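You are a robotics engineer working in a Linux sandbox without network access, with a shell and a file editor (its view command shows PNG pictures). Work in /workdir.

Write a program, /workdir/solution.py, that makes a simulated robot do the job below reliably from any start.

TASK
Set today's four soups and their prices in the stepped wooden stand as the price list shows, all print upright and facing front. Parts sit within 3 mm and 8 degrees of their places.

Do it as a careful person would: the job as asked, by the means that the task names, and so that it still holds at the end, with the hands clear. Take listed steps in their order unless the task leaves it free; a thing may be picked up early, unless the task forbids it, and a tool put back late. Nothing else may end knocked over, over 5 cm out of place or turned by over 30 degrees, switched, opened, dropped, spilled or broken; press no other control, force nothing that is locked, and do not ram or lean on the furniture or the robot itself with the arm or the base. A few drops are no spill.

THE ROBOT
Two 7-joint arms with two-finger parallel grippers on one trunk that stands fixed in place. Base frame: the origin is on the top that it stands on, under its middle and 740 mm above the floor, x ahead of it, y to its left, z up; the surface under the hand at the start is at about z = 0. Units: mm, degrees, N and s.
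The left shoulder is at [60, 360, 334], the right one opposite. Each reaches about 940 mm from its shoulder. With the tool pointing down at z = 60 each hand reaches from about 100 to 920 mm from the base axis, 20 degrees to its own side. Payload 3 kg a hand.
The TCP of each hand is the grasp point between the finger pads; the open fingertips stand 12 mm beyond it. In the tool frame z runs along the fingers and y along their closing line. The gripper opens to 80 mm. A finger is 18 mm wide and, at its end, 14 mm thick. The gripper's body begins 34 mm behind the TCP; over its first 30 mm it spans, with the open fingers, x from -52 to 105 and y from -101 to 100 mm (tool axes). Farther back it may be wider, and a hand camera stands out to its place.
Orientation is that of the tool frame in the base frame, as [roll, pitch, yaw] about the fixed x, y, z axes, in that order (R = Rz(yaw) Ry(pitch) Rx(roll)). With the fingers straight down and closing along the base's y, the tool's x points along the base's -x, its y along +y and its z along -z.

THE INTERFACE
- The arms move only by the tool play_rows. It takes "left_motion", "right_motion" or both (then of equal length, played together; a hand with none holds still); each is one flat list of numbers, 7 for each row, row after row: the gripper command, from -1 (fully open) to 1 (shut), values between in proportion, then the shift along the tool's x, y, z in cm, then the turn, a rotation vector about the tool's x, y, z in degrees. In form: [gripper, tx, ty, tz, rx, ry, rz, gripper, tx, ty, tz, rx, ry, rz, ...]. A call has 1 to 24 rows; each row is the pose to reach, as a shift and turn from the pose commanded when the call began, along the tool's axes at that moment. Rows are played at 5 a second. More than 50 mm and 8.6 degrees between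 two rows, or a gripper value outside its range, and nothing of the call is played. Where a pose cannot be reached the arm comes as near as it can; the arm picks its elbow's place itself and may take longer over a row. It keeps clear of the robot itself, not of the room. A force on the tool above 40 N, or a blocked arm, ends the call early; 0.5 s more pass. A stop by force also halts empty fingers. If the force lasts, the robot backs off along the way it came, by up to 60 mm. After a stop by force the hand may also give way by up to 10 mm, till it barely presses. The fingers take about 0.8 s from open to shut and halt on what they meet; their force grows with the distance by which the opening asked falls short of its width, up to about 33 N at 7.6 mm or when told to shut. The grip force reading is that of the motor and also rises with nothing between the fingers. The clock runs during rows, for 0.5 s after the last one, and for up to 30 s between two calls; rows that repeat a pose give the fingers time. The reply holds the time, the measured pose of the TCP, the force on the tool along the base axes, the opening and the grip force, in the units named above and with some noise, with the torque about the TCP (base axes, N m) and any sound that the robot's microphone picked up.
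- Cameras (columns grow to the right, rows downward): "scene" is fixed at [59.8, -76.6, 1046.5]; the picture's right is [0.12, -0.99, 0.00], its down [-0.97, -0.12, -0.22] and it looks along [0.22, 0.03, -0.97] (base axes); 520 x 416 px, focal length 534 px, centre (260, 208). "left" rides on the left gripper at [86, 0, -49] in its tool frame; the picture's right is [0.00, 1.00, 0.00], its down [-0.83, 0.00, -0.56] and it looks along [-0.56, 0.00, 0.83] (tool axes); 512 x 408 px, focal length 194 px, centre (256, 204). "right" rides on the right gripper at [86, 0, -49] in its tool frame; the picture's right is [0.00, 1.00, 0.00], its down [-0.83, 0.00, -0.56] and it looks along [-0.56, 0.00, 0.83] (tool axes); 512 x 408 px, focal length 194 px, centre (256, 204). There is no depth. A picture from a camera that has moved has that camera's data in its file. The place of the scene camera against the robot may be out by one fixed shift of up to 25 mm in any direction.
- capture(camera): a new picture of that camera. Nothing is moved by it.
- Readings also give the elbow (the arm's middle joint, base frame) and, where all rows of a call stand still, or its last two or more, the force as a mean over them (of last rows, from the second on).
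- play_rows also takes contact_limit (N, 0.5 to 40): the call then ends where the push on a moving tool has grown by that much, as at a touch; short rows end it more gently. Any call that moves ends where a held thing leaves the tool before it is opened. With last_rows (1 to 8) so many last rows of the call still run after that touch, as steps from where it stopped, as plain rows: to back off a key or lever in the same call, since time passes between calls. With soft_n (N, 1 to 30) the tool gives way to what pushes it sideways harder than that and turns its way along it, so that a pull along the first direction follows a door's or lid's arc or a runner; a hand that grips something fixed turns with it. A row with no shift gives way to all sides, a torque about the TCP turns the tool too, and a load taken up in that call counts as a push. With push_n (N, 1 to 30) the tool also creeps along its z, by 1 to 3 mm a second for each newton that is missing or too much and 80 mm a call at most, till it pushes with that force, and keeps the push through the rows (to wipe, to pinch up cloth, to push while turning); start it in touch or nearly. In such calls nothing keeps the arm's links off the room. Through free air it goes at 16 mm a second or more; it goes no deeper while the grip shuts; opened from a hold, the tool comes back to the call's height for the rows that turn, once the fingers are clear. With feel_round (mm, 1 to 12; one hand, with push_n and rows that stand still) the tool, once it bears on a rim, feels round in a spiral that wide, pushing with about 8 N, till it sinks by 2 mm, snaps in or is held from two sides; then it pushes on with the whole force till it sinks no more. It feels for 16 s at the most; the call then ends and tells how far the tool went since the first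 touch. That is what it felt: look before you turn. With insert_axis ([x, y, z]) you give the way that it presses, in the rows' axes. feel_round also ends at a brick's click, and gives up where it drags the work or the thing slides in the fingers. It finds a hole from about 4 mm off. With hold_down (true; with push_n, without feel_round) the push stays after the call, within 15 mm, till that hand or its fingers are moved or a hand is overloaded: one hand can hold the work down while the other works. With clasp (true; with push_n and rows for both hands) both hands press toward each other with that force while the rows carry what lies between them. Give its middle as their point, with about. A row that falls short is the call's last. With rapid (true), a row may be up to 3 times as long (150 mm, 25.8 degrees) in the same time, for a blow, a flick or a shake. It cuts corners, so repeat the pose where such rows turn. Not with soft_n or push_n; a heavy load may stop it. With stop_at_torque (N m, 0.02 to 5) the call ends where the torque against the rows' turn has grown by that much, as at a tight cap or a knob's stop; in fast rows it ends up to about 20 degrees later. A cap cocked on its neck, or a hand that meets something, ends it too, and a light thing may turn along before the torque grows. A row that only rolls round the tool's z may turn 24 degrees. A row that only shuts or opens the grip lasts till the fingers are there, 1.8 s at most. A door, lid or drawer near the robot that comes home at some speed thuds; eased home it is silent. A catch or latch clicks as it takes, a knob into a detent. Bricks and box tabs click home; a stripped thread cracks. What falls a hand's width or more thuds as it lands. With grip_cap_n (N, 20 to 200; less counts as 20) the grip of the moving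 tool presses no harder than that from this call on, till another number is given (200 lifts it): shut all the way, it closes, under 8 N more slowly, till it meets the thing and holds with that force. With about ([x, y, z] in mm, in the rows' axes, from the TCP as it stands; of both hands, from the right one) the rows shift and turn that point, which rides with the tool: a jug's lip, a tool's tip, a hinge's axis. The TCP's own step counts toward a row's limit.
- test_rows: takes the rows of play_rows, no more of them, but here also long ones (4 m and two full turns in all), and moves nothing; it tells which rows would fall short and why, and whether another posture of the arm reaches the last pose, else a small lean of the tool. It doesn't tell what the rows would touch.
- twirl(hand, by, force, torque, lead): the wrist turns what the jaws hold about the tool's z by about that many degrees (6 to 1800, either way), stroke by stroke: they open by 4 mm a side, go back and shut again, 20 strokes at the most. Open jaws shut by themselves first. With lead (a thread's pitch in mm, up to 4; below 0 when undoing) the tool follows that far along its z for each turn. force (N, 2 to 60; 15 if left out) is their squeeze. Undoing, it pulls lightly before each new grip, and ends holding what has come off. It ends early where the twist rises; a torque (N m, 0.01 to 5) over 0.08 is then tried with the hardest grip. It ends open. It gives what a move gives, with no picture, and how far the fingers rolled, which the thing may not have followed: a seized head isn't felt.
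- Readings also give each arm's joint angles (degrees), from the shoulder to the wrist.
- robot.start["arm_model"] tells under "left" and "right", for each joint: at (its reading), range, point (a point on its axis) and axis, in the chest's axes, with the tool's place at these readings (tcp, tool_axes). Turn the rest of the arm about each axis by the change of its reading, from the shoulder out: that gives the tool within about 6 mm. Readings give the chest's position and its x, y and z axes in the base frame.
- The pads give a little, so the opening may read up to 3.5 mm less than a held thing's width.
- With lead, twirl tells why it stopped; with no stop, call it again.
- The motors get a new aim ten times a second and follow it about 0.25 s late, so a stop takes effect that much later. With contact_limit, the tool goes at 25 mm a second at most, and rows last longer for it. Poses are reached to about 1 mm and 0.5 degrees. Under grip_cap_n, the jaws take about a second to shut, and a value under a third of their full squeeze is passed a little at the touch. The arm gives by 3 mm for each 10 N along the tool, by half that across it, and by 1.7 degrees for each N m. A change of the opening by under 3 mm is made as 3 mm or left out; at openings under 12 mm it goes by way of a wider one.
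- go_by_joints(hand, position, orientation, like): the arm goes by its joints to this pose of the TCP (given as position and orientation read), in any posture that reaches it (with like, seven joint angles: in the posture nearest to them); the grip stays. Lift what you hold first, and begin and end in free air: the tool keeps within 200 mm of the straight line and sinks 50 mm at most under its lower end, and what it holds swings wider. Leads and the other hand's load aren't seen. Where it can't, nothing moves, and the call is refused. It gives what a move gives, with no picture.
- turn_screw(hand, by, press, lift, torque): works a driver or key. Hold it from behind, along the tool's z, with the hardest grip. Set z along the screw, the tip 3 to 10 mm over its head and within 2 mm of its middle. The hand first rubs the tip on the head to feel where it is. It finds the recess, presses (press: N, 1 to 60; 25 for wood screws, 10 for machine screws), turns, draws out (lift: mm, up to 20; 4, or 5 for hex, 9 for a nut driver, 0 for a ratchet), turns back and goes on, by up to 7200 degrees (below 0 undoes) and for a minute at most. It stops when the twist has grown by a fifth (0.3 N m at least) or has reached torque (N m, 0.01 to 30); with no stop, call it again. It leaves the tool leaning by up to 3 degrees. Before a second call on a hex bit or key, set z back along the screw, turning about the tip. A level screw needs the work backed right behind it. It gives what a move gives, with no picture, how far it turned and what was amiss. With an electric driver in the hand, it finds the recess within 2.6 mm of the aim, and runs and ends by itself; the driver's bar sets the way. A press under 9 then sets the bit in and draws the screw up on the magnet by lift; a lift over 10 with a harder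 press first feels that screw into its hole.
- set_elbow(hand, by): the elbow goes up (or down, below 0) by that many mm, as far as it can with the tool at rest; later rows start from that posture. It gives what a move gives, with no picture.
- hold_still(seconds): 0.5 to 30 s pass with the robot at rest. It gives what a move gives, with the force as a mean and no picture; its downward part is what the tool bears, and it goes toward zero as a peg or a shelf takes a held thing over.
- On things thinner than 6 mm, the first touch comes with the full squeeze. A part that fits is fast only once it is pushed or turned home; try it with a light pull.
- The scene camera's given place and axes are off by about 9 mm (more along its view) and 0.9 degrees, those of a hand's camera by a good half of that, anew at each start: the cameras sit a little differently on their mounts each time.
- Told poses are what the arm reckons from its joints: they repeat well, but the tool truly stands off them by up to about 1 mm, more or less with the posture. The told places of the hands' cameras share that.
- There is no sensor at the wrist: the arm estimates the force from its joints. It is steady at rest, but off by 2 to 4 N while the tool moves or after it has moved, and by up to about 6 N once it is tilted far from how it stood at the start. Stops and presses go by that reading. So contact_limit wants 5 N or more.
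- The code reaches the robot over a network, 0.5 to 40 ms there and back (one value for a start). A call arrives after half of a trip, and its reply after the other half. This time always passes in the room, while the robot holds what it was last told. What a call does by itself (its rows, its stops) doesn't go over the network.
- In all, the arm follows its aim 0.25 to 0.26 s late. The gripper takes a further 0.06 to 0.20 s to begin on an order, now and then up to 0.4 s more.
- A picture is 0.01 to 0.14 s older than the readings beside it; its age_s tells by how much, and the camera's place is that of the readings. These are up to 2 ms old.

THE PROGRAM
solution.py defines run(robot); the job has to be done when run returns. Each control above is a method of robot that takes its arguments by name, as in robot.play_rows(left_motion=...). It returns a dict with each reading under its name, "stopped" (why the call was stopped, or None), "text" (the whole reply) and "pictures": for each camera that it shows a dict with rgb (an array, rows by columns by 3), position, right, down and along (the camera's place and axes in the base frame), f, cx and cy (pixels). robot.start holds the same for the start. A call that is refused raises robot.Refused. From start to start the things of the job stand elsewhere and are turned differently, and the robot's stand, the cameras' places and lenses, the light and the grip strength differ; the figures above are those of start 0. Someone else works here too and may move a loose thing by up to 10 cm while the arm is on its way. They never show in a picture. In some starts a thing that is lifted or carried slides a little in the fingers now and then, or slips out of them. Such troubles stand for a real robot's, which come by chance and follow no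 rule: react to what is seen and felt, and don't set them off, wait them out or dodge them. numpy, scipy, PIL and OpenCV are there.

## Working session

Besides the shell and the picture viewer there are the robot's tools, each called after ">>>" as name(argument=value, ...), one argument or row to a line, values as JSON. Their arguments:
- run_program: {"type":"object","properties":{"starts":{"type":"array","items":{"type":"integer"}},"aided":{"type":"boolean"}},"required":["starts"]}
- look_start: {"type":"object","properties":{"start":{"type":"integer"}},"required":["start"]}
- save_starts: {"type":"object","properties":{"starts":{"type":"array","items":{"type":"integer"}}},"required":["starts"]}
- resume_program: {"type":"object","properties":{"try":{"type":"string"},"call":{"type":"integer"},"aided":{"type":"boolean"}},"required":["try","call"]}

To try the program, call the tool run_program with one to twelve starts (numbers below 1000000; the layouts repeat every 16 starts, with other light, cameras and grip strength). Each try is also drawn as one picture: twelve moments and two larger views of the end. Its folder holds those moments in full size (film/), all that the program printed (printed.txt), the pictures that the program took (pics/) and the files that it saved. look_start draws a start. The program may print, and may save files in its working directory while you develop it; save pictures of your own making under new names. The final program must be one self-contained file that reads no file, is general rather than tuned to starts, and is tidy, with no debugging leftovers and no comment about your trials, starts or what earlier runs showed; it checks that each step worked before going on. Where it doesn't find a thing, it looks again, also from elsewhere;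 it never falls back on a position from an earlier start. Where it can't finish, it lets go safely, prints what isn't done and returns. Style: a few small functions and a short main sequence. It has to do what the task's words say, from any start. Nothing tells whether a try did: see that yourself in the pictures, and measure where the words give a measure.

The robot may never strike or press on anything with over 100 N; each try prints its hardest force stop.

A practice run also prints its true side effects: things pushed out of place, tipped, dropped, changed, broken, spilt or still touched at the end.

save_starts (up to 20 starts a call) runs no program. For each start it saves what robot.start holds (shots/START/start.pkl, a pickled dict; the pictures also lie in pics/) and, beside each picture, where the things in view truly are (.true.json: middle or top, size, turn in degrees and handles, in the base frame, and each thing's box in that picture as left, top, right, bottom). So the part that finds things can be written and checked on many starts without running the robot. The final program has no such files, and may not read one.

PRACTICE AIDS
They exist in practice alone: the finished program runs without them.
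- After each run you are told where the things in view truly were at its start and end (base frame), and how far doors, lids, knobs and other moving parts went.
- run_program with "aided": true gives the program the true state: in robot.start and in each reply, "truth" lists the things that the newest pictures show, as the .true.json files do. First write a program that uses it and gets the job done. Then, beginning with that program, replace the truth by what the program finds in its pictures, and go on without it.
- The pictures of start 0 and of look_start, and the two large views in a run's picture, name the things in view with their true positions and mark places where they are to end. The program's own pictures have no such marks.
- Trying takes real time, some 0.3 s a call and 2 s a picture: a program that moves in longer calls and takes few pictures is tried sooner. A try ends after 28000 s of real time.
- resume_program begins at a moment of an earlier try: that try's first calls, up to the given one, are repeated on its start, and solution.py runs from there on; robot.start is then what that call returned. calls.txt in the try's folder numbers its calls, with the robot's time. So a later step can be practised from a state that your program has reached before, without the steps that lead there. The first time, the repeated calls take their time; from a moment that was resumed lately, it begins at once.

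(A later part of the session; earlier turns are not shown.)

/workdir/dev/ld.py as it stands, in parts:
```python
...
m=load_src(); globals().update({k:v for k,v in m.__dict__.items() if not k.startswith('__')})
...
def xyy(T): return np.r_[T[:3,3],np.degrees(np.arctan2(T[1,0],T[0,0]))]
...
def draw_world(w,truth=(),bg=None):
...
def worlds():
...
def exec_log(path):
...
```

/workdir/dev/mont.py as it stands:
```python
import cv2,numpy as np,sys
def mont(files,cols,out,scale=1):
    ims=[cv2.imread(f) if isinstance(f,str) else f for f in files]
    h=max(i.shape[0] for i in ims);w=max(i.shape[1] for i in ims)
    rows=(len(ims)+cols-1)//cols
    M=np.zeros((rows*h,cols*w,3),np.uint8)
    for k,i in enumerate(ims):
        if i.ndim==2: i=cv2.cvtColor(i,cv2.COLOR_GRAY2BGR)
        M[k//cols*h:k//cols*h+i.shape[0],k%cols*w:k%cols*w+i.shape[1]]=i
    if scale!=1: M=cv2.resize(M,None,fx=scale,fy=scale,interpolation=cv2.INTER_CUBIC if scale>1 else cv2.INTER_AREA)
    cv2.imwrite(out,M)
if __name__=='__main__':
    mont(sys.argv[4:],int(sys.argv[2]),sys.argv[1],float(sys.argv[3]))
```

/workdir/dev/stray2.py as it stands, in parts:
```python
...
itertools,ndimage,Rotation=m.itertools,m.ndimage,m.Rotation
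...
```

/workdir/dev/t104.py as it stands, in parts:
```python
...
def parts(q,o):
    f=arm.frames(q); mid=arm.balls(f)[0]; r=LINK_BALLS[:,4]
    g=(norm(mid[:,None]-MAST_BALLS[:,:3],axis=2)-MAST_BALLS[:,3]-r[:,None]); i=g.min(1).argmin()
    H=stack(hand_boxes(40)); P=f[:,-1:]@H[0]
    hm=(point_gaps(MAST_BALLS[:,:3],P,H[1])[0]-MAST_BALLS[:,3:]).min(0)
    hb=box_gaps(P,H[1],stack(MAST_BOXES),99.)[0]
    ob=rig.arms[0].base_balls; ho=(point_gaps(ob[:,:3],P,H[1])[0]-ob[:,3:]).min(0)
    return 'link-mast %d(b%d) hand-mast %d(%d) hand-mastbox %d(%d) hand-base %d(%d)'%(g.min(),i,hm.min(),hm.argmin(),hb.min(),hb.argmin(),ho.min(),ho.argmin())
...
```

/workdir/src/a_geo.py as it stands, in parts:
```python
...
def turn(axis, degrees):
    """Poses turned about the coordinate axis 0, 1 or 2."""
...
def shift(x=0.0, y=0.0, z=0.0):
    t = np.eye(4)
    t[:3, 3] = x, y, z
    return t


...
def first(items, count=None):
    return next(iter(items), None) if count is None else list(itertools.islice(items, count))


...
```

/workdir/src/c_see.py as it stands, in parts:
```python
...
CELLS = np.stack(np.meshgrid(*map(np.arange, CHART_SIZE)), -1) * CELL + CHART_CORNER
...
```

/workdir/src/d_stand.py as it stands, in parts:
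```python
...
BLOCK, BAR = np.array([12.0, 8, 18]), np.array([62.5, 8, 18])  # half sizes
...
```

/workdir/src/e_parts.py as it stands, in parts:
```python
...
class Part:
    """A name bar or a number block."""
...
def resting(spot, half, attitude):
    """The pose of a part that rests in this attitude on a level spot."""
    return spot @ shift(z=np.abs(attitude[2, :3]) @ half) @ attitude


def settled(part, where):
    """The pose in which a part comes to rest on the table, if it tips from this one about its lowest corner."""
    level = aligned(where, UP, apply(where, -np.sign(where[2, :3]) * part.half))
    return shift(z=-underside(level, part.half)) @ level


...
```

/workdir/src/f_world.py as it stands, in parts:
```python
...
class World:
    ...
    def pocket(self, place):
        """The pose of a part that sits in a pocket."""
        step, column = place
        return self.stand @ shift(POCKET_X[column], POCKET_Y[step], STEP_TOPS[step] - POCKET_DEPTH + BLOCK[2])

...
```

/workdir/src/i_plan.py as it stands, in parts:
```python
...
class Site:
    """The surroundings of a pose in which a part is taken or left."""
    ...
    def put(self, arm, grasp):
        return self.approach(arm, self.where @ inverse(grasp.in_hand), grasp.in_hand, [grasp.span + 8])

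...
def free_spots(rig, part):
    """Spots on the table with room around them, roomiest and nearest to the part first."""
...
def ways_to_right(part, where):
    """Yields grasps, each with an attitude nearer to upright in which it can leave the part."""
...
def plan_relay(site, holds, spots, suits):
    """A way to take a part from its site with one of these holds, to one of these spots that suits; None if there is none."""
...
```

```bash
cd /workdir; cat src/i_plan.py; cat dev/t87.py
```

```text
# ------------------------------------------------------------------ choosing how to move a part

LEAST_GAP = 2.5
CARRY_HEIGHT = STAND_HEIGHT + TRAVEL_GAP + 4  # of a part's underside
PALM = stack(hand_boxes(0)[FINGERS:])
PAD = grid((-6, 0, 6), [0], (-8, -3, 2, 7, 10.5))  # points between the pads
TILTS = 0, 12, -12, 24, -24, 35, -35, 48, -48, 58, -58


def hold(part, cost, tool, where, width, span, attitude):
    """A grasp: the fingers pass the part at an opening of span, and hold it at width or more in the pose where."""
    return SimpleNamespace(part=part, cost=cost, tool=tool, in_hand=inverse(tool) @ where, width=width, span=span,
                           attitude=pose((0, 0, 0), attitude[:3, :3]))


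def grasps(part, where):
    """Yields the ways to hold a part squarely that rests in this pose, easiest first."""
    up = np.abs(where[2, :3]).argmax()
    offsets = (0,) if up == part.half.argmax() else (0, 25, -25, 42, -42, 55, -55) if part.bar else (0, 7, -7)
    narrow = [axis for axis in range(3) if axis != up and part.half[axis] < 30]
    options = itertools.product(narrow, (0, 180), TILTS, (8, 1), offsets)
    for cost, across, flip, tilt, depth, offset in sorted(
            (40 * (across != 1) + 2 * abs(tilt) + 8 * (8 - depth) + 2 * abs(offset), across, flip, tilt, depth, offset)
            for across, flip, tilt, depth, offset in options):
        side, width = unit(where[:3, across] * (1, 1, 0)), 2 * part.half[across]
        level = pose(where[:3, 3], np.c_[np.cross(side, -UP), side, -UP]) @ turn(2, flip)
        tips = np.abs(turn(1, tilt)[2, :3]) @ (9, 0, TIP) + LEAST_GAP + 0.2
        tool = level @ shift(offset, 0, -max(part.half[up] - depth, tips - part.half[up])) @ turn(1, tilt)
        grasp = hold(part, cost, tool, where, width, width, where)
        if abs(tilt) < 20 or box_gaps(grasp.in_hand[None, None], part.half[None], PALM) > LEAST_GAP:
            yield grasp


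def rough_grasps(site):
    """Yields grasps that may close askew and let a part turn between the pads; they get it out of a tight place or a slant."""
    part, where, random = site.part, site.where, site.rig.random

    def rate(tools):
        """These tool poses centred on the part, with the part's pose, the span, the cost and the flaws of each."""
        local = inverse(where) @ tools
        aside = (local[:, :3, 3] * local[:, :3, 1] * (not part.bar, 1, 1)).sum(1)
        local[:, :3, 3] -= aside[:, None] * local[:, :3, 1]
        tools, closing = where @ local, np.abs(local[:, :3, 1])
        tilts, rolls = np.degrees(np.arctan2(np.abs(tools[:, 2, :2]), -tools[:, 2, 2:3])).T
        slants = np.degrees(np.arccos(np.minimum(closing[:, int(part.bar):].max(1), 1)))
        along = closing[:, 0] * part.bar
        spans = (2 * closing @ part.half - along * (2 * part.half[0] - 22)) / np.sqrt(np.maximum(1 - along ** 2, 0.1))
        pads = np.clip(0.5 + (part.half - np.abs(apply(local, PAD))).min(2) / 4, 0, 1).sum(1)
        gaps = np.minimum(site.room(tools, spans + 7), box_gaps(tools[:, None] @ PALM[0], PALM[1], stack([part.box]), 9.0).min(1))
        held = np.where((part.bar | (slants < 25))[:, None, None], aligned(where, tools[:, :3, 1], tools[:, :3, 3]), where)
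        flaws = np.maximum([LEAST_GAP + 0.6 - gaps, 0.5 - site.leeway(held), 4.5 - pads, spans - 64, rolls - 30, tilts - 62,
                            50 * part.bar * (along + 0.12 - closing[:, 1:].max(1))], 0).sum(0)
        costs = 2 * tilts + 6 * rolls + 3 * slants + np.abs(local[:, 0, 3]) + spans \
            + 20 * np.maximum(10 - pads, 0) + 15 * np.maximum(7 - gaps, 0)
        return tools, held, spans, costs, flaws

    guesses = pose(where[:3, 3], DOWN[:3, :3]) @ turn(2, random.uniform(0, 360, 4000)) \
        @ twist(random.normal(0, (4, 0, 4, 12, 25, 0), (4000, 6)))
    guesses[:, :3, 3] += np.outer(random.uniform(-0.85, 0.85, 4000), part.half[0] * where[:3, 0]) + 12 * UP
    for weights in ((1, 200), (0, 1)):  # first the easiest grasps, then any that are sound
        tools = climb(guesses, lambda some: -np.dot(weights, rate(some)[3:]),
                      (3, 0, 3, 5, 7, 8), np.geomspace(200, 120, 22), random)
        for tool, held, span, cost, flaw in sorted(zip(*rate(tools)), key=lambda option: option[3]):
            if flaw < 0.4:
                grasp = hold(part, cost, tool, held, 2 * part.half.min(), span, aligned(held, UP, UP))
                yield grasp if clears_table(grasp) else hold(part, cost, tool, held, grasp.width, span, held)


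def clears_table(grasp):
    """Whether the hand stays off the table when it sets the part down in the grasp's attitude."""
    poses, halves = stack(hand_boxes(grasp.width))
    return underside(resting(shift(), grasp.part.half, grasp.attitude) @ inverse(grasp.in_hand) @ poses, halves).min() > LEAST_GAP


def ways_up(tool, height):
    """Lines of tool poses that raise a part from this height for carrying: straight up, or out from under something."""
    top, free = max(CARRY_HEIGHT - height, 50) - 27, shift(*27 * unit(UP - tool[2, 1] * tool[:3, 1])) @ tool
    yield [tool, free, shift(z=top) @ free]
    for x, y in np.concatenate([length * turn(2, np.arange(0, 360, 45))[:, :2, 0] for length in (50, 110)]):
        for bend in (shift(z=top), shift(x, y, 12)):
            yield [tool, free, bend @ free, shift(x, y, top) @ free]


class Site:
    """The surroundings of a pose in which a part is taken or left."""

    def __init__(self, rig, part, where):
        self.rig, self.part, self.where = rig, part, where
        self.obstacles = rig.world.obstacles(part)
        poses, halves = stack(self.obstacles)
        near = point_gaps(where[None, :3, 3], poses, halves)[0] < 230
        self.near, self.bases = (poses[near], halves[near]), np.concatenate([arm.base_balls for arm in rig.arms])

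    def room(self, tools, openings):
        """The room to spare around the hand at these tool poses and openings."""
        poses, halves = stack(hand_boxes(0))
        poses, balls = np.tile(poses, (len(tools), 1, 1, 1)), np.r_[self.bases, MAST_BALLS[:10]]
        poses[:, :FINGERS, 1, 3] += np.outer(openings, (-0.5, 0.5, -0.5, 0.5))
        poses = tools[:, None] @ poses
        to_robot = (point_gaps(balls[:, :3], poses, halves) - balls[:, 3:]).min(1)
        return np.minimum(box_gaps(poses, halves, self.near, 9.0), to_robot).min(1)

    def admits(self, grasp):
        return self.room(grasp.tool[None], [grasp.span + 7])[0] > LEAST_GAP

    def leeway(self, poses):
        """The room to spare around the part, if the closing fingers swing it into these poses."""
        poses, half = shift(z=5) @ np.r_[[self.where], poses][:, None], self.part.half[None]
        to_bases = point_gaps(self.bases[:, :3], poses, half).min((1, 2)) - BASE_RADIUS - 9
        gaps = np.array([box_gaps(poses, half, self.near, 9.0)[:, 0], to_bases])
        return (gaps[:, 1:] - np.minimum(gaps[:, :1] - 1.5, 1.5)).min(0)

    def lets_turn(self, held):
        return self.leeway(self.where @ twist(np.outer((0.3, 0.65, 1), between(self.where, held)))).min() > 0

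    def approach(self, arm, tool, in_hand, openings):
        """How an arm gets down to this tool pose, and up again with the part; None if it can't."""
        rig, load = self.rig, [(in_hand, self.part.half)]
        gaps = self.room(np.array([tool] * len(openings)), openings)
        opening, gap = first((round(opening, 1), gap) for opening, gap in zip(openings, gaps) if gap > LEAST_GAP) or (None, None)
        if not opening or not self.lets_turn(tool @ in_hand) or any(norm(between(tool, failed)) < 10 for failed in arm.failures):
            return None
        empty = rig.scene(arm, self.obstacles, hand_boxes(opening))
        postures, costs = rig.postures(arm, tool, empty, 8)
        if not len(postures) or rig.hand_gaps(tool[None], empty)[0] <= LEAST_GAP:
            return None
        alone, high = rig.scene(arm, self.obstacles, load), rig.airspace(arm, hand_boxes(opening) + load)
        for way in ways_up(tool, underside(tool @ in_hand, self.part.half)):
            tools = np.concatenate([np.linspace(a, b, 9) for a, b in zip(way, way[1:])])[4:]
            if rig.hand_gaps(tools[-1:], high)[0] <= TRAVEL_GAP or rig.hand_gaps(tools, empty).min() <= LEAST_GAP:
                continue
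            gaps = rig.hand_gaps(tools, alone)
            for q, cost in list(zip(postures, costs))[:9:4] if gaps.min() > np.clip(gaps[0] - 1.5, -3.5, LEAST_GAP) else ():
                path = arm.follow(q, *way[1:])
                if path is not None and rig.link_gaps(arm, path, empty).min() > 8 \
                        and rig.gaps(arm, path[-1:], high)[0] > TRAVEL_GAP:
                    cost += arm.strain(path[-1]) / 3 + 12 * max(8 - gap, 0) + 4 * (openings[0] - opening) + 20 * (len(way) - 3)
                    cost += 15 * max(12 - rig.body_gaps(tool[None], empty)[0], 0)
                    return SimpleNamespace(where=self.where, way=way, posture=path[-1], opening=opening, cost=cost)

    def pick(self, arm, grasp):
        return self.approach(arm, grasp.tool, grasp.in_hand, grasp.span + np.array([16, 11, 7]))

    def put(self, arm, grasp):
        return self.approach(arm, self.where @ inverse(grasp.in_hand), grasp.in_hand, [grasp.span + 8])

    def moves(self, step, holds):
        """Yields the arms and grasps, out of these holds, with which a step (pick or put) can be done here."""
        for grasp in holds:
            if self.admits(grasp):
                for arm in self.rig.arms:
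                    if approach := step(self, arm, grasp):
                        yield SimpleNamespace(arm=arm, grasp=grasp, pick=approach, cost=grasp.cost + approach.cost)


def can(step, rig, part, where):
    """The easiest plain grasp in which a step (pick or put) can be done with a part in this pose; None if there is none."""
    return first(Site(rig, part, where).moves(step, grasps(part, where)))


def plan_move(rig, part, end):
    """The easiest way to carry a part to a pose in one plain grasp; None if there is none."""
    source, target, best = Site(rig, part, part.pose), Site(rig, part, end), None
    for grasp, arm in itertools.product(grasps(part, part.pose), rig.arms):
        if best and grasp.cost + 60 > best.cost:
            break
        if source.admits(grasp):
            put = target.put(arm, grasp)
            pick = put and source.pick(arm, grasp)
            if pick and not (best and best.cost < grasp.cost + pick.cost + put.cost):
                best = SimpleNamespace(arm=arm, grasp=grasp, pick=pick, put=put, cost=grasp.cost + pick.cost + put.cost)
    return best


def free_spots(rig, part):
    """Spots on the table with room around them, roomiest and nearest to the part first."""
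    spots = grid(range(180, 560, 35), range(-560, 480, 35), [20])
    bases = [box((-160, BASE_RADIUS), (-104, 104), (0, 250), shift(*arm.shoulder[:2])) for arm in rig.arms]
    poses, halves = stack(rig.world.obstacles(part)[1:] + bases)
    tall = upper_side(poses, halves) > PROP_HEIGHT + 3
    room = (point_gaps(spots, poses, halves) - np.where(tall, 70, 25)).min(1) - part.half[0]
    costs = norm(spots - part.pose[:3, 3], axis=1) - 8 * np.minimum(room, 50)
    return [shift(*spots[i, :2]) for i in np.argsort(costs) if room[i] > -20 * part.bar]


def turns_needed(part, where):
    """How many quarter turns about the fingers' closing line it takes to bring a part upright."""
    up = where[2, :3]
    return (1, 2 if part.bar else 1, 0 if up[2] > 0 else 2)[np.abs(up).argmax()]


def ways_to_right(part, where):
    """Yields grasps, each with an attitude nearer to upright in which it can leave the part."""
    turns = turns_needed(part, where)
    angles = (90,) if part.bar else (60,) if turns > 1 else (86, 77)  # a block tips the last bit by itself
    for angle, grasp, sense in itertools.product(angles, grasps(part, where), (1, -1)):
        tipped = copy.copy(grasp)
        tipped.attitude = grasp.attitude @ turn(np.abs(grasp.in_hand[1, :3]).argmax(), sense * angle)
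        if turns_needed(part, tipped.attitude) < turns and clears_table(tipped):
            yield tipped


def plan_relay(site, holds, spots, suits):
    """A way to take a part from its site with one of these holds, to one of these spots that suits; None if there is none."""
    rig, part = site.rig, site.part
    moves = sorted(first(site.moves(Site.pick, holds), 8), key=lambda move: move.cost)
    for spot in spots[:40] if moves else ():
        options = []
        for yaw, move in itertools.product(range(0, 360, 60), moves):
            target = Site(rig, part, resting(spot @ turn(2, yaw), part.half, move.grasp.attitude))
            if put := target.put(move.arm, move.grasp):
                options.append((move.cost + put.cost, target, put, move))
        for _, target, put, move in sorted(options, key=lambda option: option[0]):
            if suits(target):
                move.put = put
                return move


def sweeps(site):
    """The shifts along the table that bring a part to where a hand gets at it, best first."""
    part, level, found = site.part, settled(site.part, site.where), []
    headings = yaw_of(level) + np.arange(0, 360, 90 if part.bar else 22.5)
    for length, along in itertools.product((80, 140), turn(2, headings)[:, :3, 0]):
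        poses = np.array([shift(*length * share * along) @ level for share in np.linspace(0.1, 1, 10)])
        if site.leeway(poses).min() > 0 and all(picks := [can(Site.pick, site.rig, part, where) for where in poses[[6, 9]]]):
            found.append((length + sum(pick.cost for pick in picks), length * along))
    return [sweep for _, sweep in sorted(found, key=lambda option: option[0])]


def rakings(site, move, sweep):
    """Yields the ways in which the bar held in a move can be lowered behind a part and pushed through a sweep."""
    rig, arm, grasp, along = site.rig, move.arm, move.grasp, unit(sweep)
    leans = np.array(sorted(rig.random.normal(0, (0, 0, 0, 20, 30, 15), (400, 6)), key=norm))
    bars = pose(site.where[:3, 3], np.c_[UP, along, np.cross(UP, along)]) @ twist(leans) @ shift(BAR[0]) \
        @ turn(0, rig.random.choice((0, 180), 400)) @ turn(2, 180 * (grasp.in_hand[2, 0] > 0))
    bars[:, 2, 3] -= underside(bars, BAR) - 7
    for _ in range(60):
        bars[box_gaps(bars[:, None], BAR[None], stack([site.part.box]))[:, 0] < 7, :3, 3] -= 2 * along
    tools, scene = bars @ inverse(grasp.in_hand), rig.scene(arm, site.obstacles, hand_boxes(24) + [(grasp.in_hand, BAR)])
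    free = np.min([rig.hand_gaps(shift(*share * sweep) @ tools, scene) for share in (0, 0.3, 0.6, 1)], 0) > 5
    for where, lean in first(zip(bars[free], leans[free]), 25):
        if put := Site(rig, grasp.part, where).put(arm, grasp):
            end = shift(*sweep) @ put.way[0]
            path = arm.follow(put.posture, *put.way[-2::-1], end)
            if path is not None and rig.link_gaps(arm, path, scene).min() > 8:
                yield SimpleNamespace(**vars(move), put=put, end=end, total=move.cost + put.cost + 4 * norm(lean))


def plan_rake(rig, part, bar):
    """A way to take a bar by one end, and to sweep a part into the open with its other end; None if there is none."""
    holds = (grasp for grasp in grasps(bar, bar.pose) if abs(grasp.in_hand[2, 0]) > 0.5 and grasp.in_hand[2, 3] > 31)
    moves = first(Site(rig, bar, bar.pose).moves(Site.pick, holds), 8)
    site = Site(rig.imagine(parts=[other for other in rig.world.parts if other is not bar]), part, part.pose)
    for sweep in sweeps(site)[:8] if moves else ():
        if options := [option for move in moves for option in first(rakings(site, move, sweep), 2)]:
            return min(options, key=lambda option: option.total)
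# offline: right a fallen part, ideal handling
from ld import *
rig,get=worlds(); ops=[]
def take(rig,mv): mv.arm.load=mv.grasp; rig.world.forget(mv.grasp.part); ops.append('%s%d'%(mv.arm.name[0],mv.cost+mv.put.cost))
def set_down(rig,arm,put):
    p=arm.load.part; arm.load=None; p.pose=shift(*rnd.normal(0,.7,2))@settled(p,put.where); p.pose=pose(p.pose[:3,3],(turn(2,rnd.normal(0,2))@p.pose)[:3,:3]); rig.world.parts.append(p); p.sharp[:]=1
    ops[-1]+='>%s%s'%(p.pose[:2,3].round().astype(int),'xyz'[abs(p.pose[2,:3]).argmax()]+'-'*int(p.pose[2,2]<-.9))
m.take,m.set_down=take,set_down; m.note=lambda *a:None
ATT=dict(down=turn(0,180),flat=turn(0,90),flat2=turn(0,-90),side=turn(1,90))
bar=sys.argv[1]=='bar'
for s in map(int,sys.argv[2:]):
  for name,att in ATT.items():
    if name=='flat2': continue
    w=get(s); w.parts=[p for p in w.parts if p.pose[0,3]<640]; rnd=np.random.default_rng(s*7+len(name)); t0=time.time(); ops.clear()
    w.clutter=[(shift(*c[0][:2,3],26),np.r_[c[1][:2],26]) for c in w.clutter if c[0][0,3]>540]
    places=sorted(w.wanted); k=rnd.integers(0,14)
    for pl in places[:k]:
        p=[p for p in w.parts if p.bar==(pl[1]==0)][0]; w.parts.remove(p); w.placed[pl]=p
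    pl=[x for x in places[k:] if (x[1]==0)==bar][0]
    p=[p for p in w.parts if p.bar==bar][0]; p.pose=w.pocket(pl); spots=free_spots(rig,p)
    p.pose=resting(spots[rnd.integers(0,min(20,len(spots)))]@turn(2,rnd.uniform(0,360)),p.half,att); p.sharp[:]=1; a=p.pose[:2,3].round().astype(int)
    for i in range(6):
        if p.upright and plan_move(rig,p,w.pocket(pl)): ops.append('OK'); break
        if not m.relay(rig,p,w.pocket(pl)): ops.append('NONE'); break
    print(s,name,k,a,'%.0fs'%(time.time()-t0),' '.join(ops),flush=True)
```

```bash
cd /workdir; cat src/g_rig.py
```

```text
# ------------------------------------------------------------------ moving

DOWN = np.diag([-1.0, 1, -1, 1])
FINGER_ROW = 38  # the fingertips reach up to this row below a picture's middle
TRAVEL_GAP = 12.0
TOUCH = 8.0  # N
BODY_GAP = 14.0  # the robot keeps at least this far from itself
TUCKED = np.array([0, -30, 0, 120, 0, 75, 0])
ORDINARY = np.array([(-150, -42, -70, 15, -70, -28, -200), (150, 80, 70, 168, 70, 140, 114)])  # limits for postures on the way


class Rig:
    """The robot with its latest readings, moved so that it keeps clear of what is known to be there."""

    def __init__(self, robot):
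        self.robot, self.reading = robot, robot.start
        self.arms = [Arm(name, robot.start) for name in ("right", "left")]
        self.world, self.random = World(self.arms), np.random.default_rng(0)

    def call(self, control, **arguments):
        try:
            self.reading = getattr(self.robot, control)(**arguments)
        except self.robot.Refused as refusal:
            raise NoWay(f"{control} was refused: {refusal}")
        stopped = self.reading["stopped"]
        for arm in self.arms:
            arm.opening = round(self.reading[arm.name + "_opening"])
            if arm.load and (arm.opening < 10 or "left the tool" in (stopped or "")):
                arm.load = None
                raise Trouble("a part slipped out of the fingers")
        return stopped

    def imagine(self, **changes):
        """The robot in a world that differs from the real one, to plan with."""
        rig = copy.copy(self)
        rig.world = copy.copy(self.world)
        vars(rig.world).update(changes)
        return rig

    def other(self, arm):
        return self.arms[arm is self.arms[0]]

    def joints(self, arm):
        return np.array(self.reading[arm.name + "_joint angles"])

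    def tool(self, arm):
        return told_tool(self.reading, arm.name)

    def body(self, arm, q):
        """The balls around an arm in a posture."""
        return np.r_[arm.foot_balls, np.c_[arm.balls(arm.frames(q))[0], LINK_BALLS[:, 4]]]

    def scene(self, arm, boxes, hand, other_posture=None):
        """What an arm carries and what it has to avoid; the other arm rests unless its posture is given."""
        other = self.other(arm)
        q = other.rest if other_posture is None else other_posture
        boxes = boxes + [(other.tool(q) @ where, half) for where, half in other.hand()]
        balls = np.r_[MAST_BALLS, self.body(other, q) + (0, 0, 0, BODY_GAP), other.base_balls]
        return SimpleNamespace(boxes=stack(boxes), balls=balls, base=arm.base_balls.copy(), hand=stack(hand))

    def airspace(self, arm, hand, other_posture=None):
        """The scene for quick moves, which keep farther from everything."""
        scene = self.scene(arm, self.world.hazards(), hand, other_posture)
        scene.balls[:, 3] += 15
        scene.base[:, 3] += 8
        return scene

    def hand_gaps(self, tools, scene):
        """The room to spare around the hand at these tool poses."""
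        return np.minimum(box_gaps(tools[:, None] @ scene.hand[0], scene.hand[1], scene.boxes).min(1), self.body_gaps(tools, scene))

    def body_gaps(self, tools, scene):
        """The room to spare between the hand at these tool poses and the rest of the robot."""
        balls = np.r_[scene.balls, scene.base]
        return (point_gaps(balls[:, :3], tools[:, None] @ scene.hand[0], scene.hand[1]) - balls[:, 3:]).min((1, 2))

    def link_gaps(self, arm, q, scene):
        """The room to spare around the arm's links in these postures."""
        frames = arm.frames(q)
        middles, radii = arm.balls(frames), LINK_BALLS[:, 4]

        def to_balls(mine, others, sizes):
            return (norm(middles[:, mine, None] - others, axis=-1) - radii[mine, None] - sizes).min((1, 2))

        def to_hand(mine):
            gaps = point_gaps(middles[:, mine], frames[:, -1:] @ scene.hand[0], scene.hand[1])
            return (gaps - radii[mine, None]).min((1, 2))

        return np.min([(point_gaps(middles, *scene.boxes) - radii[:, None]).min((1, 2)),
                       to_balls(slice(None), scene.balls[:, :3], scene.balls[:, 3]) - 4,
                       to_balls(slice(11, None), scene.base[:, :3], scene.base[:, 3]) + 12,
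                       to_balls(WRIST_BALLS, middles[:, None, UPPER_BALLS], radii[UPPER_BALLS]),
                       to_hand(UPPER_BALLS), to_hand(FORE_BALLS) + 10], 0)

    def gaps(self, arm, q, scene):
        return np.minimum(self.hand_gaps(arm.frames(q)[:, -1], scene), self.link_gaps(arm, q, scene))

    def postures(self, arm, tool, scene, gap=TRAVEL_GAP):
        """The free postures for a tool pose, easiest first, with their costs."""
        q = arm.postures(tool)
        q = q[(arm.slack(q).min(1) > 3) & arm.may_reach(q)]
        if not len(q):
            return q, np.zeros(0)
        gaps = self.link_gaps(arm, q, scene)
        costs = arm.strain(q) + np.maximum(40 - gaps, 0)
        order = [i for i in np.argsort(costs) if gaps[i] > gap]
        return q[order], costs[order]

    def route(self, arm, goal, scene, plain):
        """Postures to pass on a free way to the goal posture: a plain way if possible, else one found by chance, or None."""
        begin = self.joints(arm)
        need = min(TRAVEL_GAP if plain else 25, self.gaps(arm, [begin, goal], scene).min() - 0.5)

        def reach(a, b):
            """The last posture to which the straight way from a to b is free."""
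            q = np.linspace(a, b, 3 + int(np.abs(b - a).max() / 3))
            for begun in range(0, len(q), 12):
                for blocked in np.flatnonzero(self.gaps(arm, q[begun:begun + 12], scene) <= need):
                    return q[max(begun + blocked - 4, 0)]
            return b

        def grow(tree, q):
            way = min(tree, key=lambda way: norm(way[-1] - q))
            tree.append(way + [reach(way[-1], q)])
            return tree[-1]

        if plain and reach(begin, goal) is goal:
            return [goal]
        trees = [[begin]], [[goal]]
        for q in arm.trail[:-7:-1] if plain else ():
            grow(trees[0], q)
        lifts = [arm.follow(q, shift(z=z) @ arm.tool(q)) for z in (70, 150) for q in (begin, goal) if plain]
        for count in range(800):
            guess = self.random.normal(begin + (goal - begin) * np.clip(self.random.uniform(-0.2, 1.2), 0, 1), 10 + count / 15)
            guess = np.clip(guess + self.random.uniform() * (TUCKED - guess) * (TUCKED != 0), *ORDINARY)
            if count < len(lifts) and lifts[count] is not None:
                guess = lifts[count][-1]
            way = grow(trees[count % 2], guess)
            back = grow(trees[1 - count % 2], way[-1])
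            if back[-1] is way[-1] and norm(way[-1] - way[0]) > 10:
                way, i = (way + back[-2::-1])[::1 - 2 * (count % 2)], 0
                while i < len(way) - 2:
                    skips = [j for j in range(i + 2, len(way) - (i == 0)) if reach(way[i], way[j]) is way[j]]
                    way[i + 1:max(skips, default=i + 1)], i = [], i + 1
                return way[1:]

    def go_to(self, arm, q):
        """Go by the joints to the tool pose of a posture; tells whether the arm took that posture."""
        tool = arm.tool(q)
        with warnings.catch_warnings(action="ignore"):
            angles = Rotation.from_matrix(tool[:3, :3]).as_euler("xyz", degrees=True)
        goal = dict(position=tool[:3, 3].tolist(), orientation=angles.tolist(), like=q.tolist())
        if stopped := self.call("go_by_joints", hand=arm.name, **goal):
            raise Trouble(stopped)
        return norm(np.diff(arm.balls(arm.frames([q, self.joints(arm)])), axis=0), axis=2).max() < 45

    def hop(self, arm, a, b):
        """Go from posture a to b, in short legs that keep the tool near a straight line."""
        places = arm.frames(np.linspace(a, b, 9))[:, -1, :3, 3]
        bow = norm(places - np.linspace(places[0], places[-1], 9), axis=1).max()
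        if bow > 140 or places[:, 2].min() < places[::8, 2].min() - 35 or np.abs(b - a).max() > 90:
            self.hop(arm, a, (a + b) / 2)
            self.hop(arm, (a + b) / 2, b)
        elif not self.go_to(arm, b):
            if arm.slack(self.joints(arm)).min() < 0:
                self.go_to(arm, a)
            raise NoWay(f"the {arm.name} arm took another posture")

    def travel(self, arm, goal):
        """Bring the arm through free air into a posture, after the other one has made room."""
        other = self.other(arm)
        if np.abs(between(self.tool(arm), arm.tool(goal))).max() < 3:
            return
        if goal is not arm.rest:
            self.rest(other)
        for attempt in range(4):
            way = self.route(arm, goal, self.airspace(arm, arm.hand(), self.joints(other)), plain=not attempt)
            if not way:
                break
            with contextlib.suppress(NoWay):
                for q in way:
                    arm.trail.append(self.joints(arm))
                    self.hop(arm, arm.trail[-1], q)
                return
        arm.dead_ends.append(goal)
        raise NoWay(f"no free way for the {arm.name} arm")

    def rest(self, arm):
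        if norm(self.tool(arm)[:3, 3] - arm.tool(arm.rest)[:3, 3]) > 30:
            self.travel(arm, arm.rest)

    def raise_hands(self):
        rows = [float(value) for k in range(1, 5) for value in (-1, 2 * k, 0, -4 * k, 0, 0, 0)]
        self.call("play_rows", left_motion=rows, right_motion=rows)

    def rows(self, arm, goal, stride):
        way = between(self.tool(arm), goal)
        count = int(min(24, np.ceil(max(norm(way[:3]) / stride, norm(way[3:]) / 6, 1))))
        return [value for part in np.linspace(0, 1, count + 1)[1:]
                for value in (arm.command, *(way[:3] * part / 10).tolist(), *(way[3:] * part).tolist())]

    def slide(self, arm, goal, stride=30.0, **limits):
        """Move the tool straight to a pose; tells why it was stopped, if it was."""
        return self.call("play_rows", **{arm.name + "_motion": self.rows(arm, goal, stride)}, **limits)

    def push_down(self, arm, shifts, **terms):
        """Press the tool down lightly while it goes through these shifts (base axes)."""
        axes = self.tool(arm)[:3, :3]
        rows = [value for step in shifts for value in (arm.command, *(step @ axes / 10).tolist(), 0, 0, 0)]
        self.call("play_rows", **{arm.name + "_motion": rows}, push_n=TOUCH, insert_axis=(-UP @ axes).tolist(), **terms)

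    def can_slide(self, arm, goal):
        reply = self.robot.test_rows(**{arm.name + "_motion": self.rows(arm, goal, 30.0)})
        return "fall short" not in reply["text"]

    def grip(self, arm, opening):
        arm.command = float(1 - opening / 40)
        self.call("play_rows", **{arm.name + "_motion": [arm.command, 0, 0, 0, 0, 0, 0] * 2})

    def picture(self, arm):
        self.call("hold_still", seconds=0.5)
        shot = self.robot.capture(camera=arm.name)["pictures"][arm.name]
        view = View(shot, arm, self.tool(arm), np.concatenate([MAST_BALLS] + [self.body(a, self.joints(a)) for a in self.arms]))
        if self.world.settled:
            self.world.check_stand(view)
        return view

    def viewpoints(self, arm, corners, worth, heading=None, whole=True):
        """Free postures from which a hand's camera sees these rectangles, whole or their middles, each with its worth."""
        stride = 1 + len(corners) // 20
        q, cameras = arm.lookouts[::stride], arm.lookout_tools[::stride] @ arm.mount @ arm.mount_error
        sharp = np.concatenate([sharpness(some, arm.focal, corners, FINGER_ROW) for some in np.array_split(cameras, 8)])
        liking = self.random.uniform(0.97, 1, len(q)) * arm.may_reach(q)
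        liking /= 1 + arm.strain(q) / 1000 + np.abs(q - self.joints(arm)).sum(1) / 2000
        for view in self.world.views:
            liking[norm(cameras[:, :3, 3] - view.camera[:3, 3], axis=1) < 40] *= 0.5
        if heading is not None:
            liking *= cameras[:, :3, 0] @ turn(2, heading)[:3, 0] > 0.75
        bounds, screens = worth(sharp) * liking, self.world.screens()
        scene, found, points = self.airspace(arm, arm.hand()), [(0, None)], probes(corners)[:, 0 if whole else -1:].reshape(-1, 3)
        balls = np.r_[MAST_BALLS, self.body(self.other(arm), self.other(arm).rest)] + (0, 0, 0, 15)
        for batch in np.array_split(np.argsort(-bounds), len(q) // 50):
            if bounds[batch[0]] * 0.9 <= max(value for value, _ in found):
                break
            for i in batch[self.gaps(arm, q[batch], scene) > TRAVEL_GAP + 2]:
                blocked = hidden(cameras[i, :3, 3], points, screens, np.r_[balls, self.body(arm, q[i])])
                found.append((worth(sharp[i] * ~blocked.reshape(len(corners), -1).any(1)) * liking[i], q[i]))
        return found[1:]

    def look(self, corners, worth, least=0.0, arms=None, **terms):
        """Take and keep the picture of these rectangles that is worth most, if one is worth more than least."""
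        for _ in range(8):
            options = [(value, arm, q) for arm in arms or self.arms for value, q in self.viewpoints(arm, corners, worth, **terms)]
            value, arm, q = max(options, key=lambda option: option[0], default=(least, None, None))
            if value <= least:
                return None
            with contextlib.suppress(NoWay):
                self.travel(arm, q)
                self.world.views.append(self.picture(arm))
                return self.world.views[-1]
```

```bash
cd /workdir; cat >> dev/ld.py <<'E'
def restore(d,rig,s):
    """world as in a logged state"""
    w=rig.world; w.stand,w.clutter,w.props=s['stand'],s['clutter'],s['props']; w.parts=[]
    for bar,P,sh,pr,st in s['parts']:
        p=Part(BAR if bar else BLOCK,P); p.sharp,p.print,p.stray=sh.copy(),pr,st; w.parts.append(p)
    w.placed={pl:Part(BLOCK if pl[1] else BAR,w.pocket(pl)) for pl in s['placed']}
    return w
m.note=lambda *a:None
E
cat > dev/t121.py <<'E'
from ld import *
d,rig,w,view=exec_log('/workdir/runs/033_start137')
S=[s for s in d['states'] if s['kind']=='survey']
print([s['n'] for s in S], w.edges, xyy(w.stand))
w=restore(d,rig,S[3]); p=[p for p in w.parts if p.bar and not p.upright][0]; print(p.pose,p.sharp)
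cv2.imwrite('/workdir/dev/o.png',draw_world(w,bg=np.ones(CELLS.shape[:2])))
site=Site(rig,p,p.pose)
t0=time.time()
H=list(ways_to_right(p,p.pose)); print(len(H))
moves=sorted(first(site.moves(Site.pick,H),8),key=lambda m:m.cost); print([(mv.arm.name,round(mv.cost),mv.grasp.in_hand[:3,3].round()) for mv in moves],time.time()-t0)
spots=free_spots(rig,p); print(len(spots),[s[:2,3] for s in spots[:40]])
for spot in spots[:40]:
    n=0;ok=0
    for yaw,move in itertools.product(range(0,360,60),moves):
        target=Site(rig,p,resting(spot@turn(2,yaw),p.half,move.grasp.attitude))
        if target.put(move.arm,move.grasp):
            n+=1
            level=settled(p,target.where)
            if n<4: ok+=bool(plan_relay(Site(rig,p,level),ways_to_right(p,level),[shift(*level[:2,3])],lambda _:True))
    print(spot[:2,3],n,ok,round(time.time()-t0))
E
cd dev; timeout 500 python t121.py 2>&1 | cut -c1-900 | head -70
```

```text
[58, 100, 118, 139, 176, 206, 236, 273, 300, 317] (np.float64(740.0), np.float64(-424.0), np.float64(790.0)) [361.95 206.87  -0.    90.06]
[[  0.87  -0.     0.49 424.5 ]
 [ -0.49  -0.     0.87 454.32]
 [ -0.    -1.    -0.     8.  ]
 [  0.     0.     0.     1.  ]] [0.   1.11 0.   1.05]
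160
[('left', 170, array([-25.,   0.,   7.])), ('left', 211, array([-42.,   0.,   7.])), ('left', 222, array([-25.,   0.,   7.])), ('left', 231, array([-43.,   0.,  -1.])), ('left', 237, array([-25.,   0.,   7.])), ('left', 264, array([-43.,   0.,  -1.])), ('left', 290, array([-25.,   0.,   7.])), ('left', 297, array([39.,  0., 17.]))] 1.0696754455566406
6 [array([425., 455.]), array([ 285., -315.]), array([ 285., -350.]), array([ 285., -385.]), array([ 530., -385.]), array([ 495., -385.])]
[425. 455.] 7 0 1
[ 285. -315.] 2 0 2
[ 285. -350.] 1 0 2
[ 285. -385.] 1 0 2
[ 530. -385.] 2 0 2
[ 495. -385.] 0 0 2
```

View /workdir/dev/o.png

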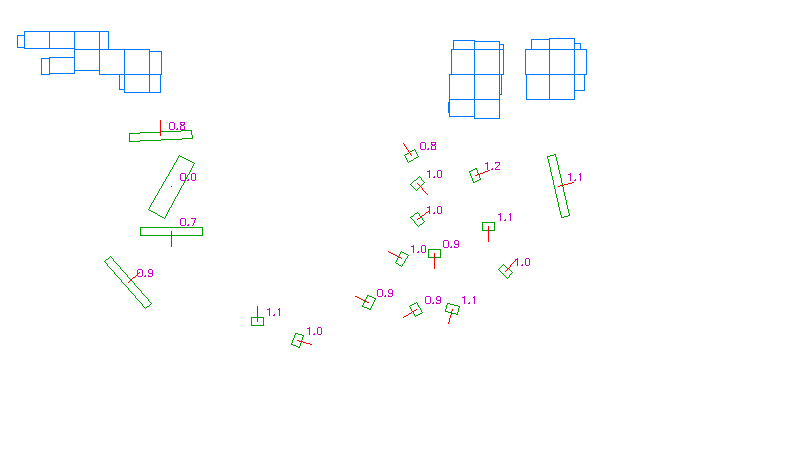

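View /workdir/runs/033_start137/film.png

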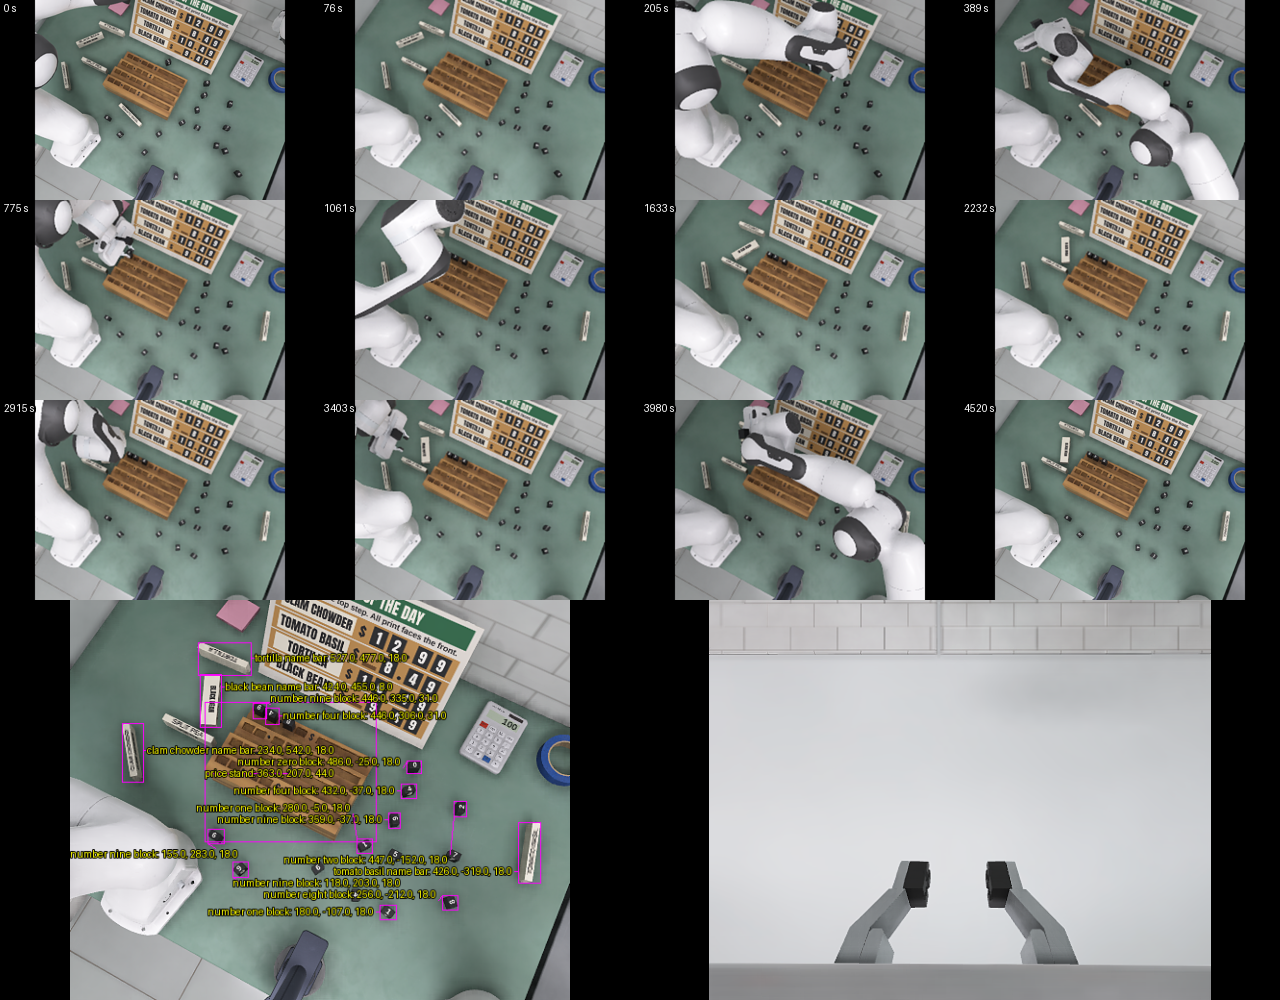

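```bash
cd /workdir; cat dev/t37.py; python - <<'E'
import pickle
start,W=pickle.load(open('/workdir/dev/worlds.pkl','rb'))
import numpy as np
for s,d in W.items(): print(s,np.round(d['edges']),np.round(d['stand'][:2,3]),round(np.degrees(np.arctan2(d['stand'][1,0],d['stand'][0,0]))),len(d['clutter']),len(d['parts']))
E
```

```text
# offline sequencing with ideal handling
from ld import *
rig,get=worlds()
ops=[]
def take(rig,mv):
    mv.arm.load=mv.grasp; rig.world.forget(mv.grasp.part); ops.append('%s%d'%(mv.arm.name[0],mv.cost))
def set_down(rig,arm,put):
    p=arm.load.part; arm.load=None; ops[-1]+='>R%s%s'%(p.pose[:2,3].round().astype(int),put.where[:2,3].round().astype(int)); p.pose=put.where; rig.world.parts.append(p); p.handled=True; p.sharp[:]=1
def insert(rig,arm,put,place):
    rig.world.placed[place]=arm.load.part; arm.load=None; ops[-1]+='>%d%d'%place
def read_parts(rig,parts):
    for p in parts: p.sharp[:]=1
m.sweep_with=lambda rig,mv:ops.append('SWEEP%s%s(%d)'%((mv.end[:2,3]-mv.put.way[0][:2,3]).round(),mv.put.where[:3,0].round(1),mv.put.cost))
m.take,m.set_down,m.insert,m.read_parts=take,set_down,insert,read_parts; m.note=lambda *a:a[0]=="room" and ops.append("room%s"%a[1].round()); m.likeness=lambda a,b:1
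for s in map(int,sys.argv[1:]):
    w=get(s); w.parts=[p for p in w.parts if p.pose[0,3]<640]; rnd=np.random.default_rng(s); t0=time.time(); ops.clear()
    w.clutter=[(shift(*c[0][:2,3],26),np.r_[c[1][:2],26]) for c in w.clutter if c[0][0,3]>540]
    need=[p for p in w.parts if not (abs(xyy(p.pose)[3]+90)<6 and min(norm(p.pose[:2,3]-x) for x in((291,-320),(346,-430),(291,-220),(346,-330),(346,-380),(291,-270)))<5) and not (p.bar and abs(p.pose[0,3]-335)<3)]
    rnd.shuffle(need); M={}
    for place in sorted(w.wanted):
        c=[p for p in need if p.bar==(place[1]==0)]
        if c: need.remove(c[0]); M[place]=c[0]
    m.match=lambda w:{k:v for k,v in M.items() if k not in w.placed}
    import signal; signal.signal(signal.SIGALRM,lambda *a:((_ for _ in ()).throw(Trouble("timeout")))); signal.alarm(270)
    try:
        while True:
            try:
                if not m.fill_next(rig): break
            except Trouble as e:
                if 'swept' not in str(e): raise
                m.free_hands(rig)
    except Trouble as e: ops.append('FAIL '+str(e))
    print(s,'%.0fs'%(time.time()-t0),len(w.placed),' '.join(ops),flush=True)
0 [ 742. -676.  544.] [238.  -7.] -177 37 22
1 [ 740. -674.  542.] [375. -99.] -77 43 21
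2 [ 740. -674.  542.] [358. -42.] -91 37 21
3 [ 742. -474.  744.] [358. 140.] -95 36 21
4 [ 740. -674.  544.] [318. -64.] 86 37 21
5 [ 742. -674.  542.] [279. -43.] -2 41 21
6 [ 692. -428.  792.] [337. 201.] -90 35 21
7 [ 742. -476.  746.] [331. 109.] 89 37 20
8 [ 740. -574.  642.] [366.  29.] -93 38 21
9 [ 742. -424.  790.] [363. 207.] 90 35 21
10 [ 742. -574.  642.] [387.  25.] 94 37 21
11 [ 740. -674.  542.] [308.   3.] 5 35 21
12 [ 742. -574.  640.] [342.  68.] -89 36 22
13 [ 692. -424.  792.] [292. 179.] 94 35 21
14 [ 742. -674.  542.] [314. -63.] -88 37 21
15 [ 740. -478.  740.] [345. 140.] -90 37 21
```

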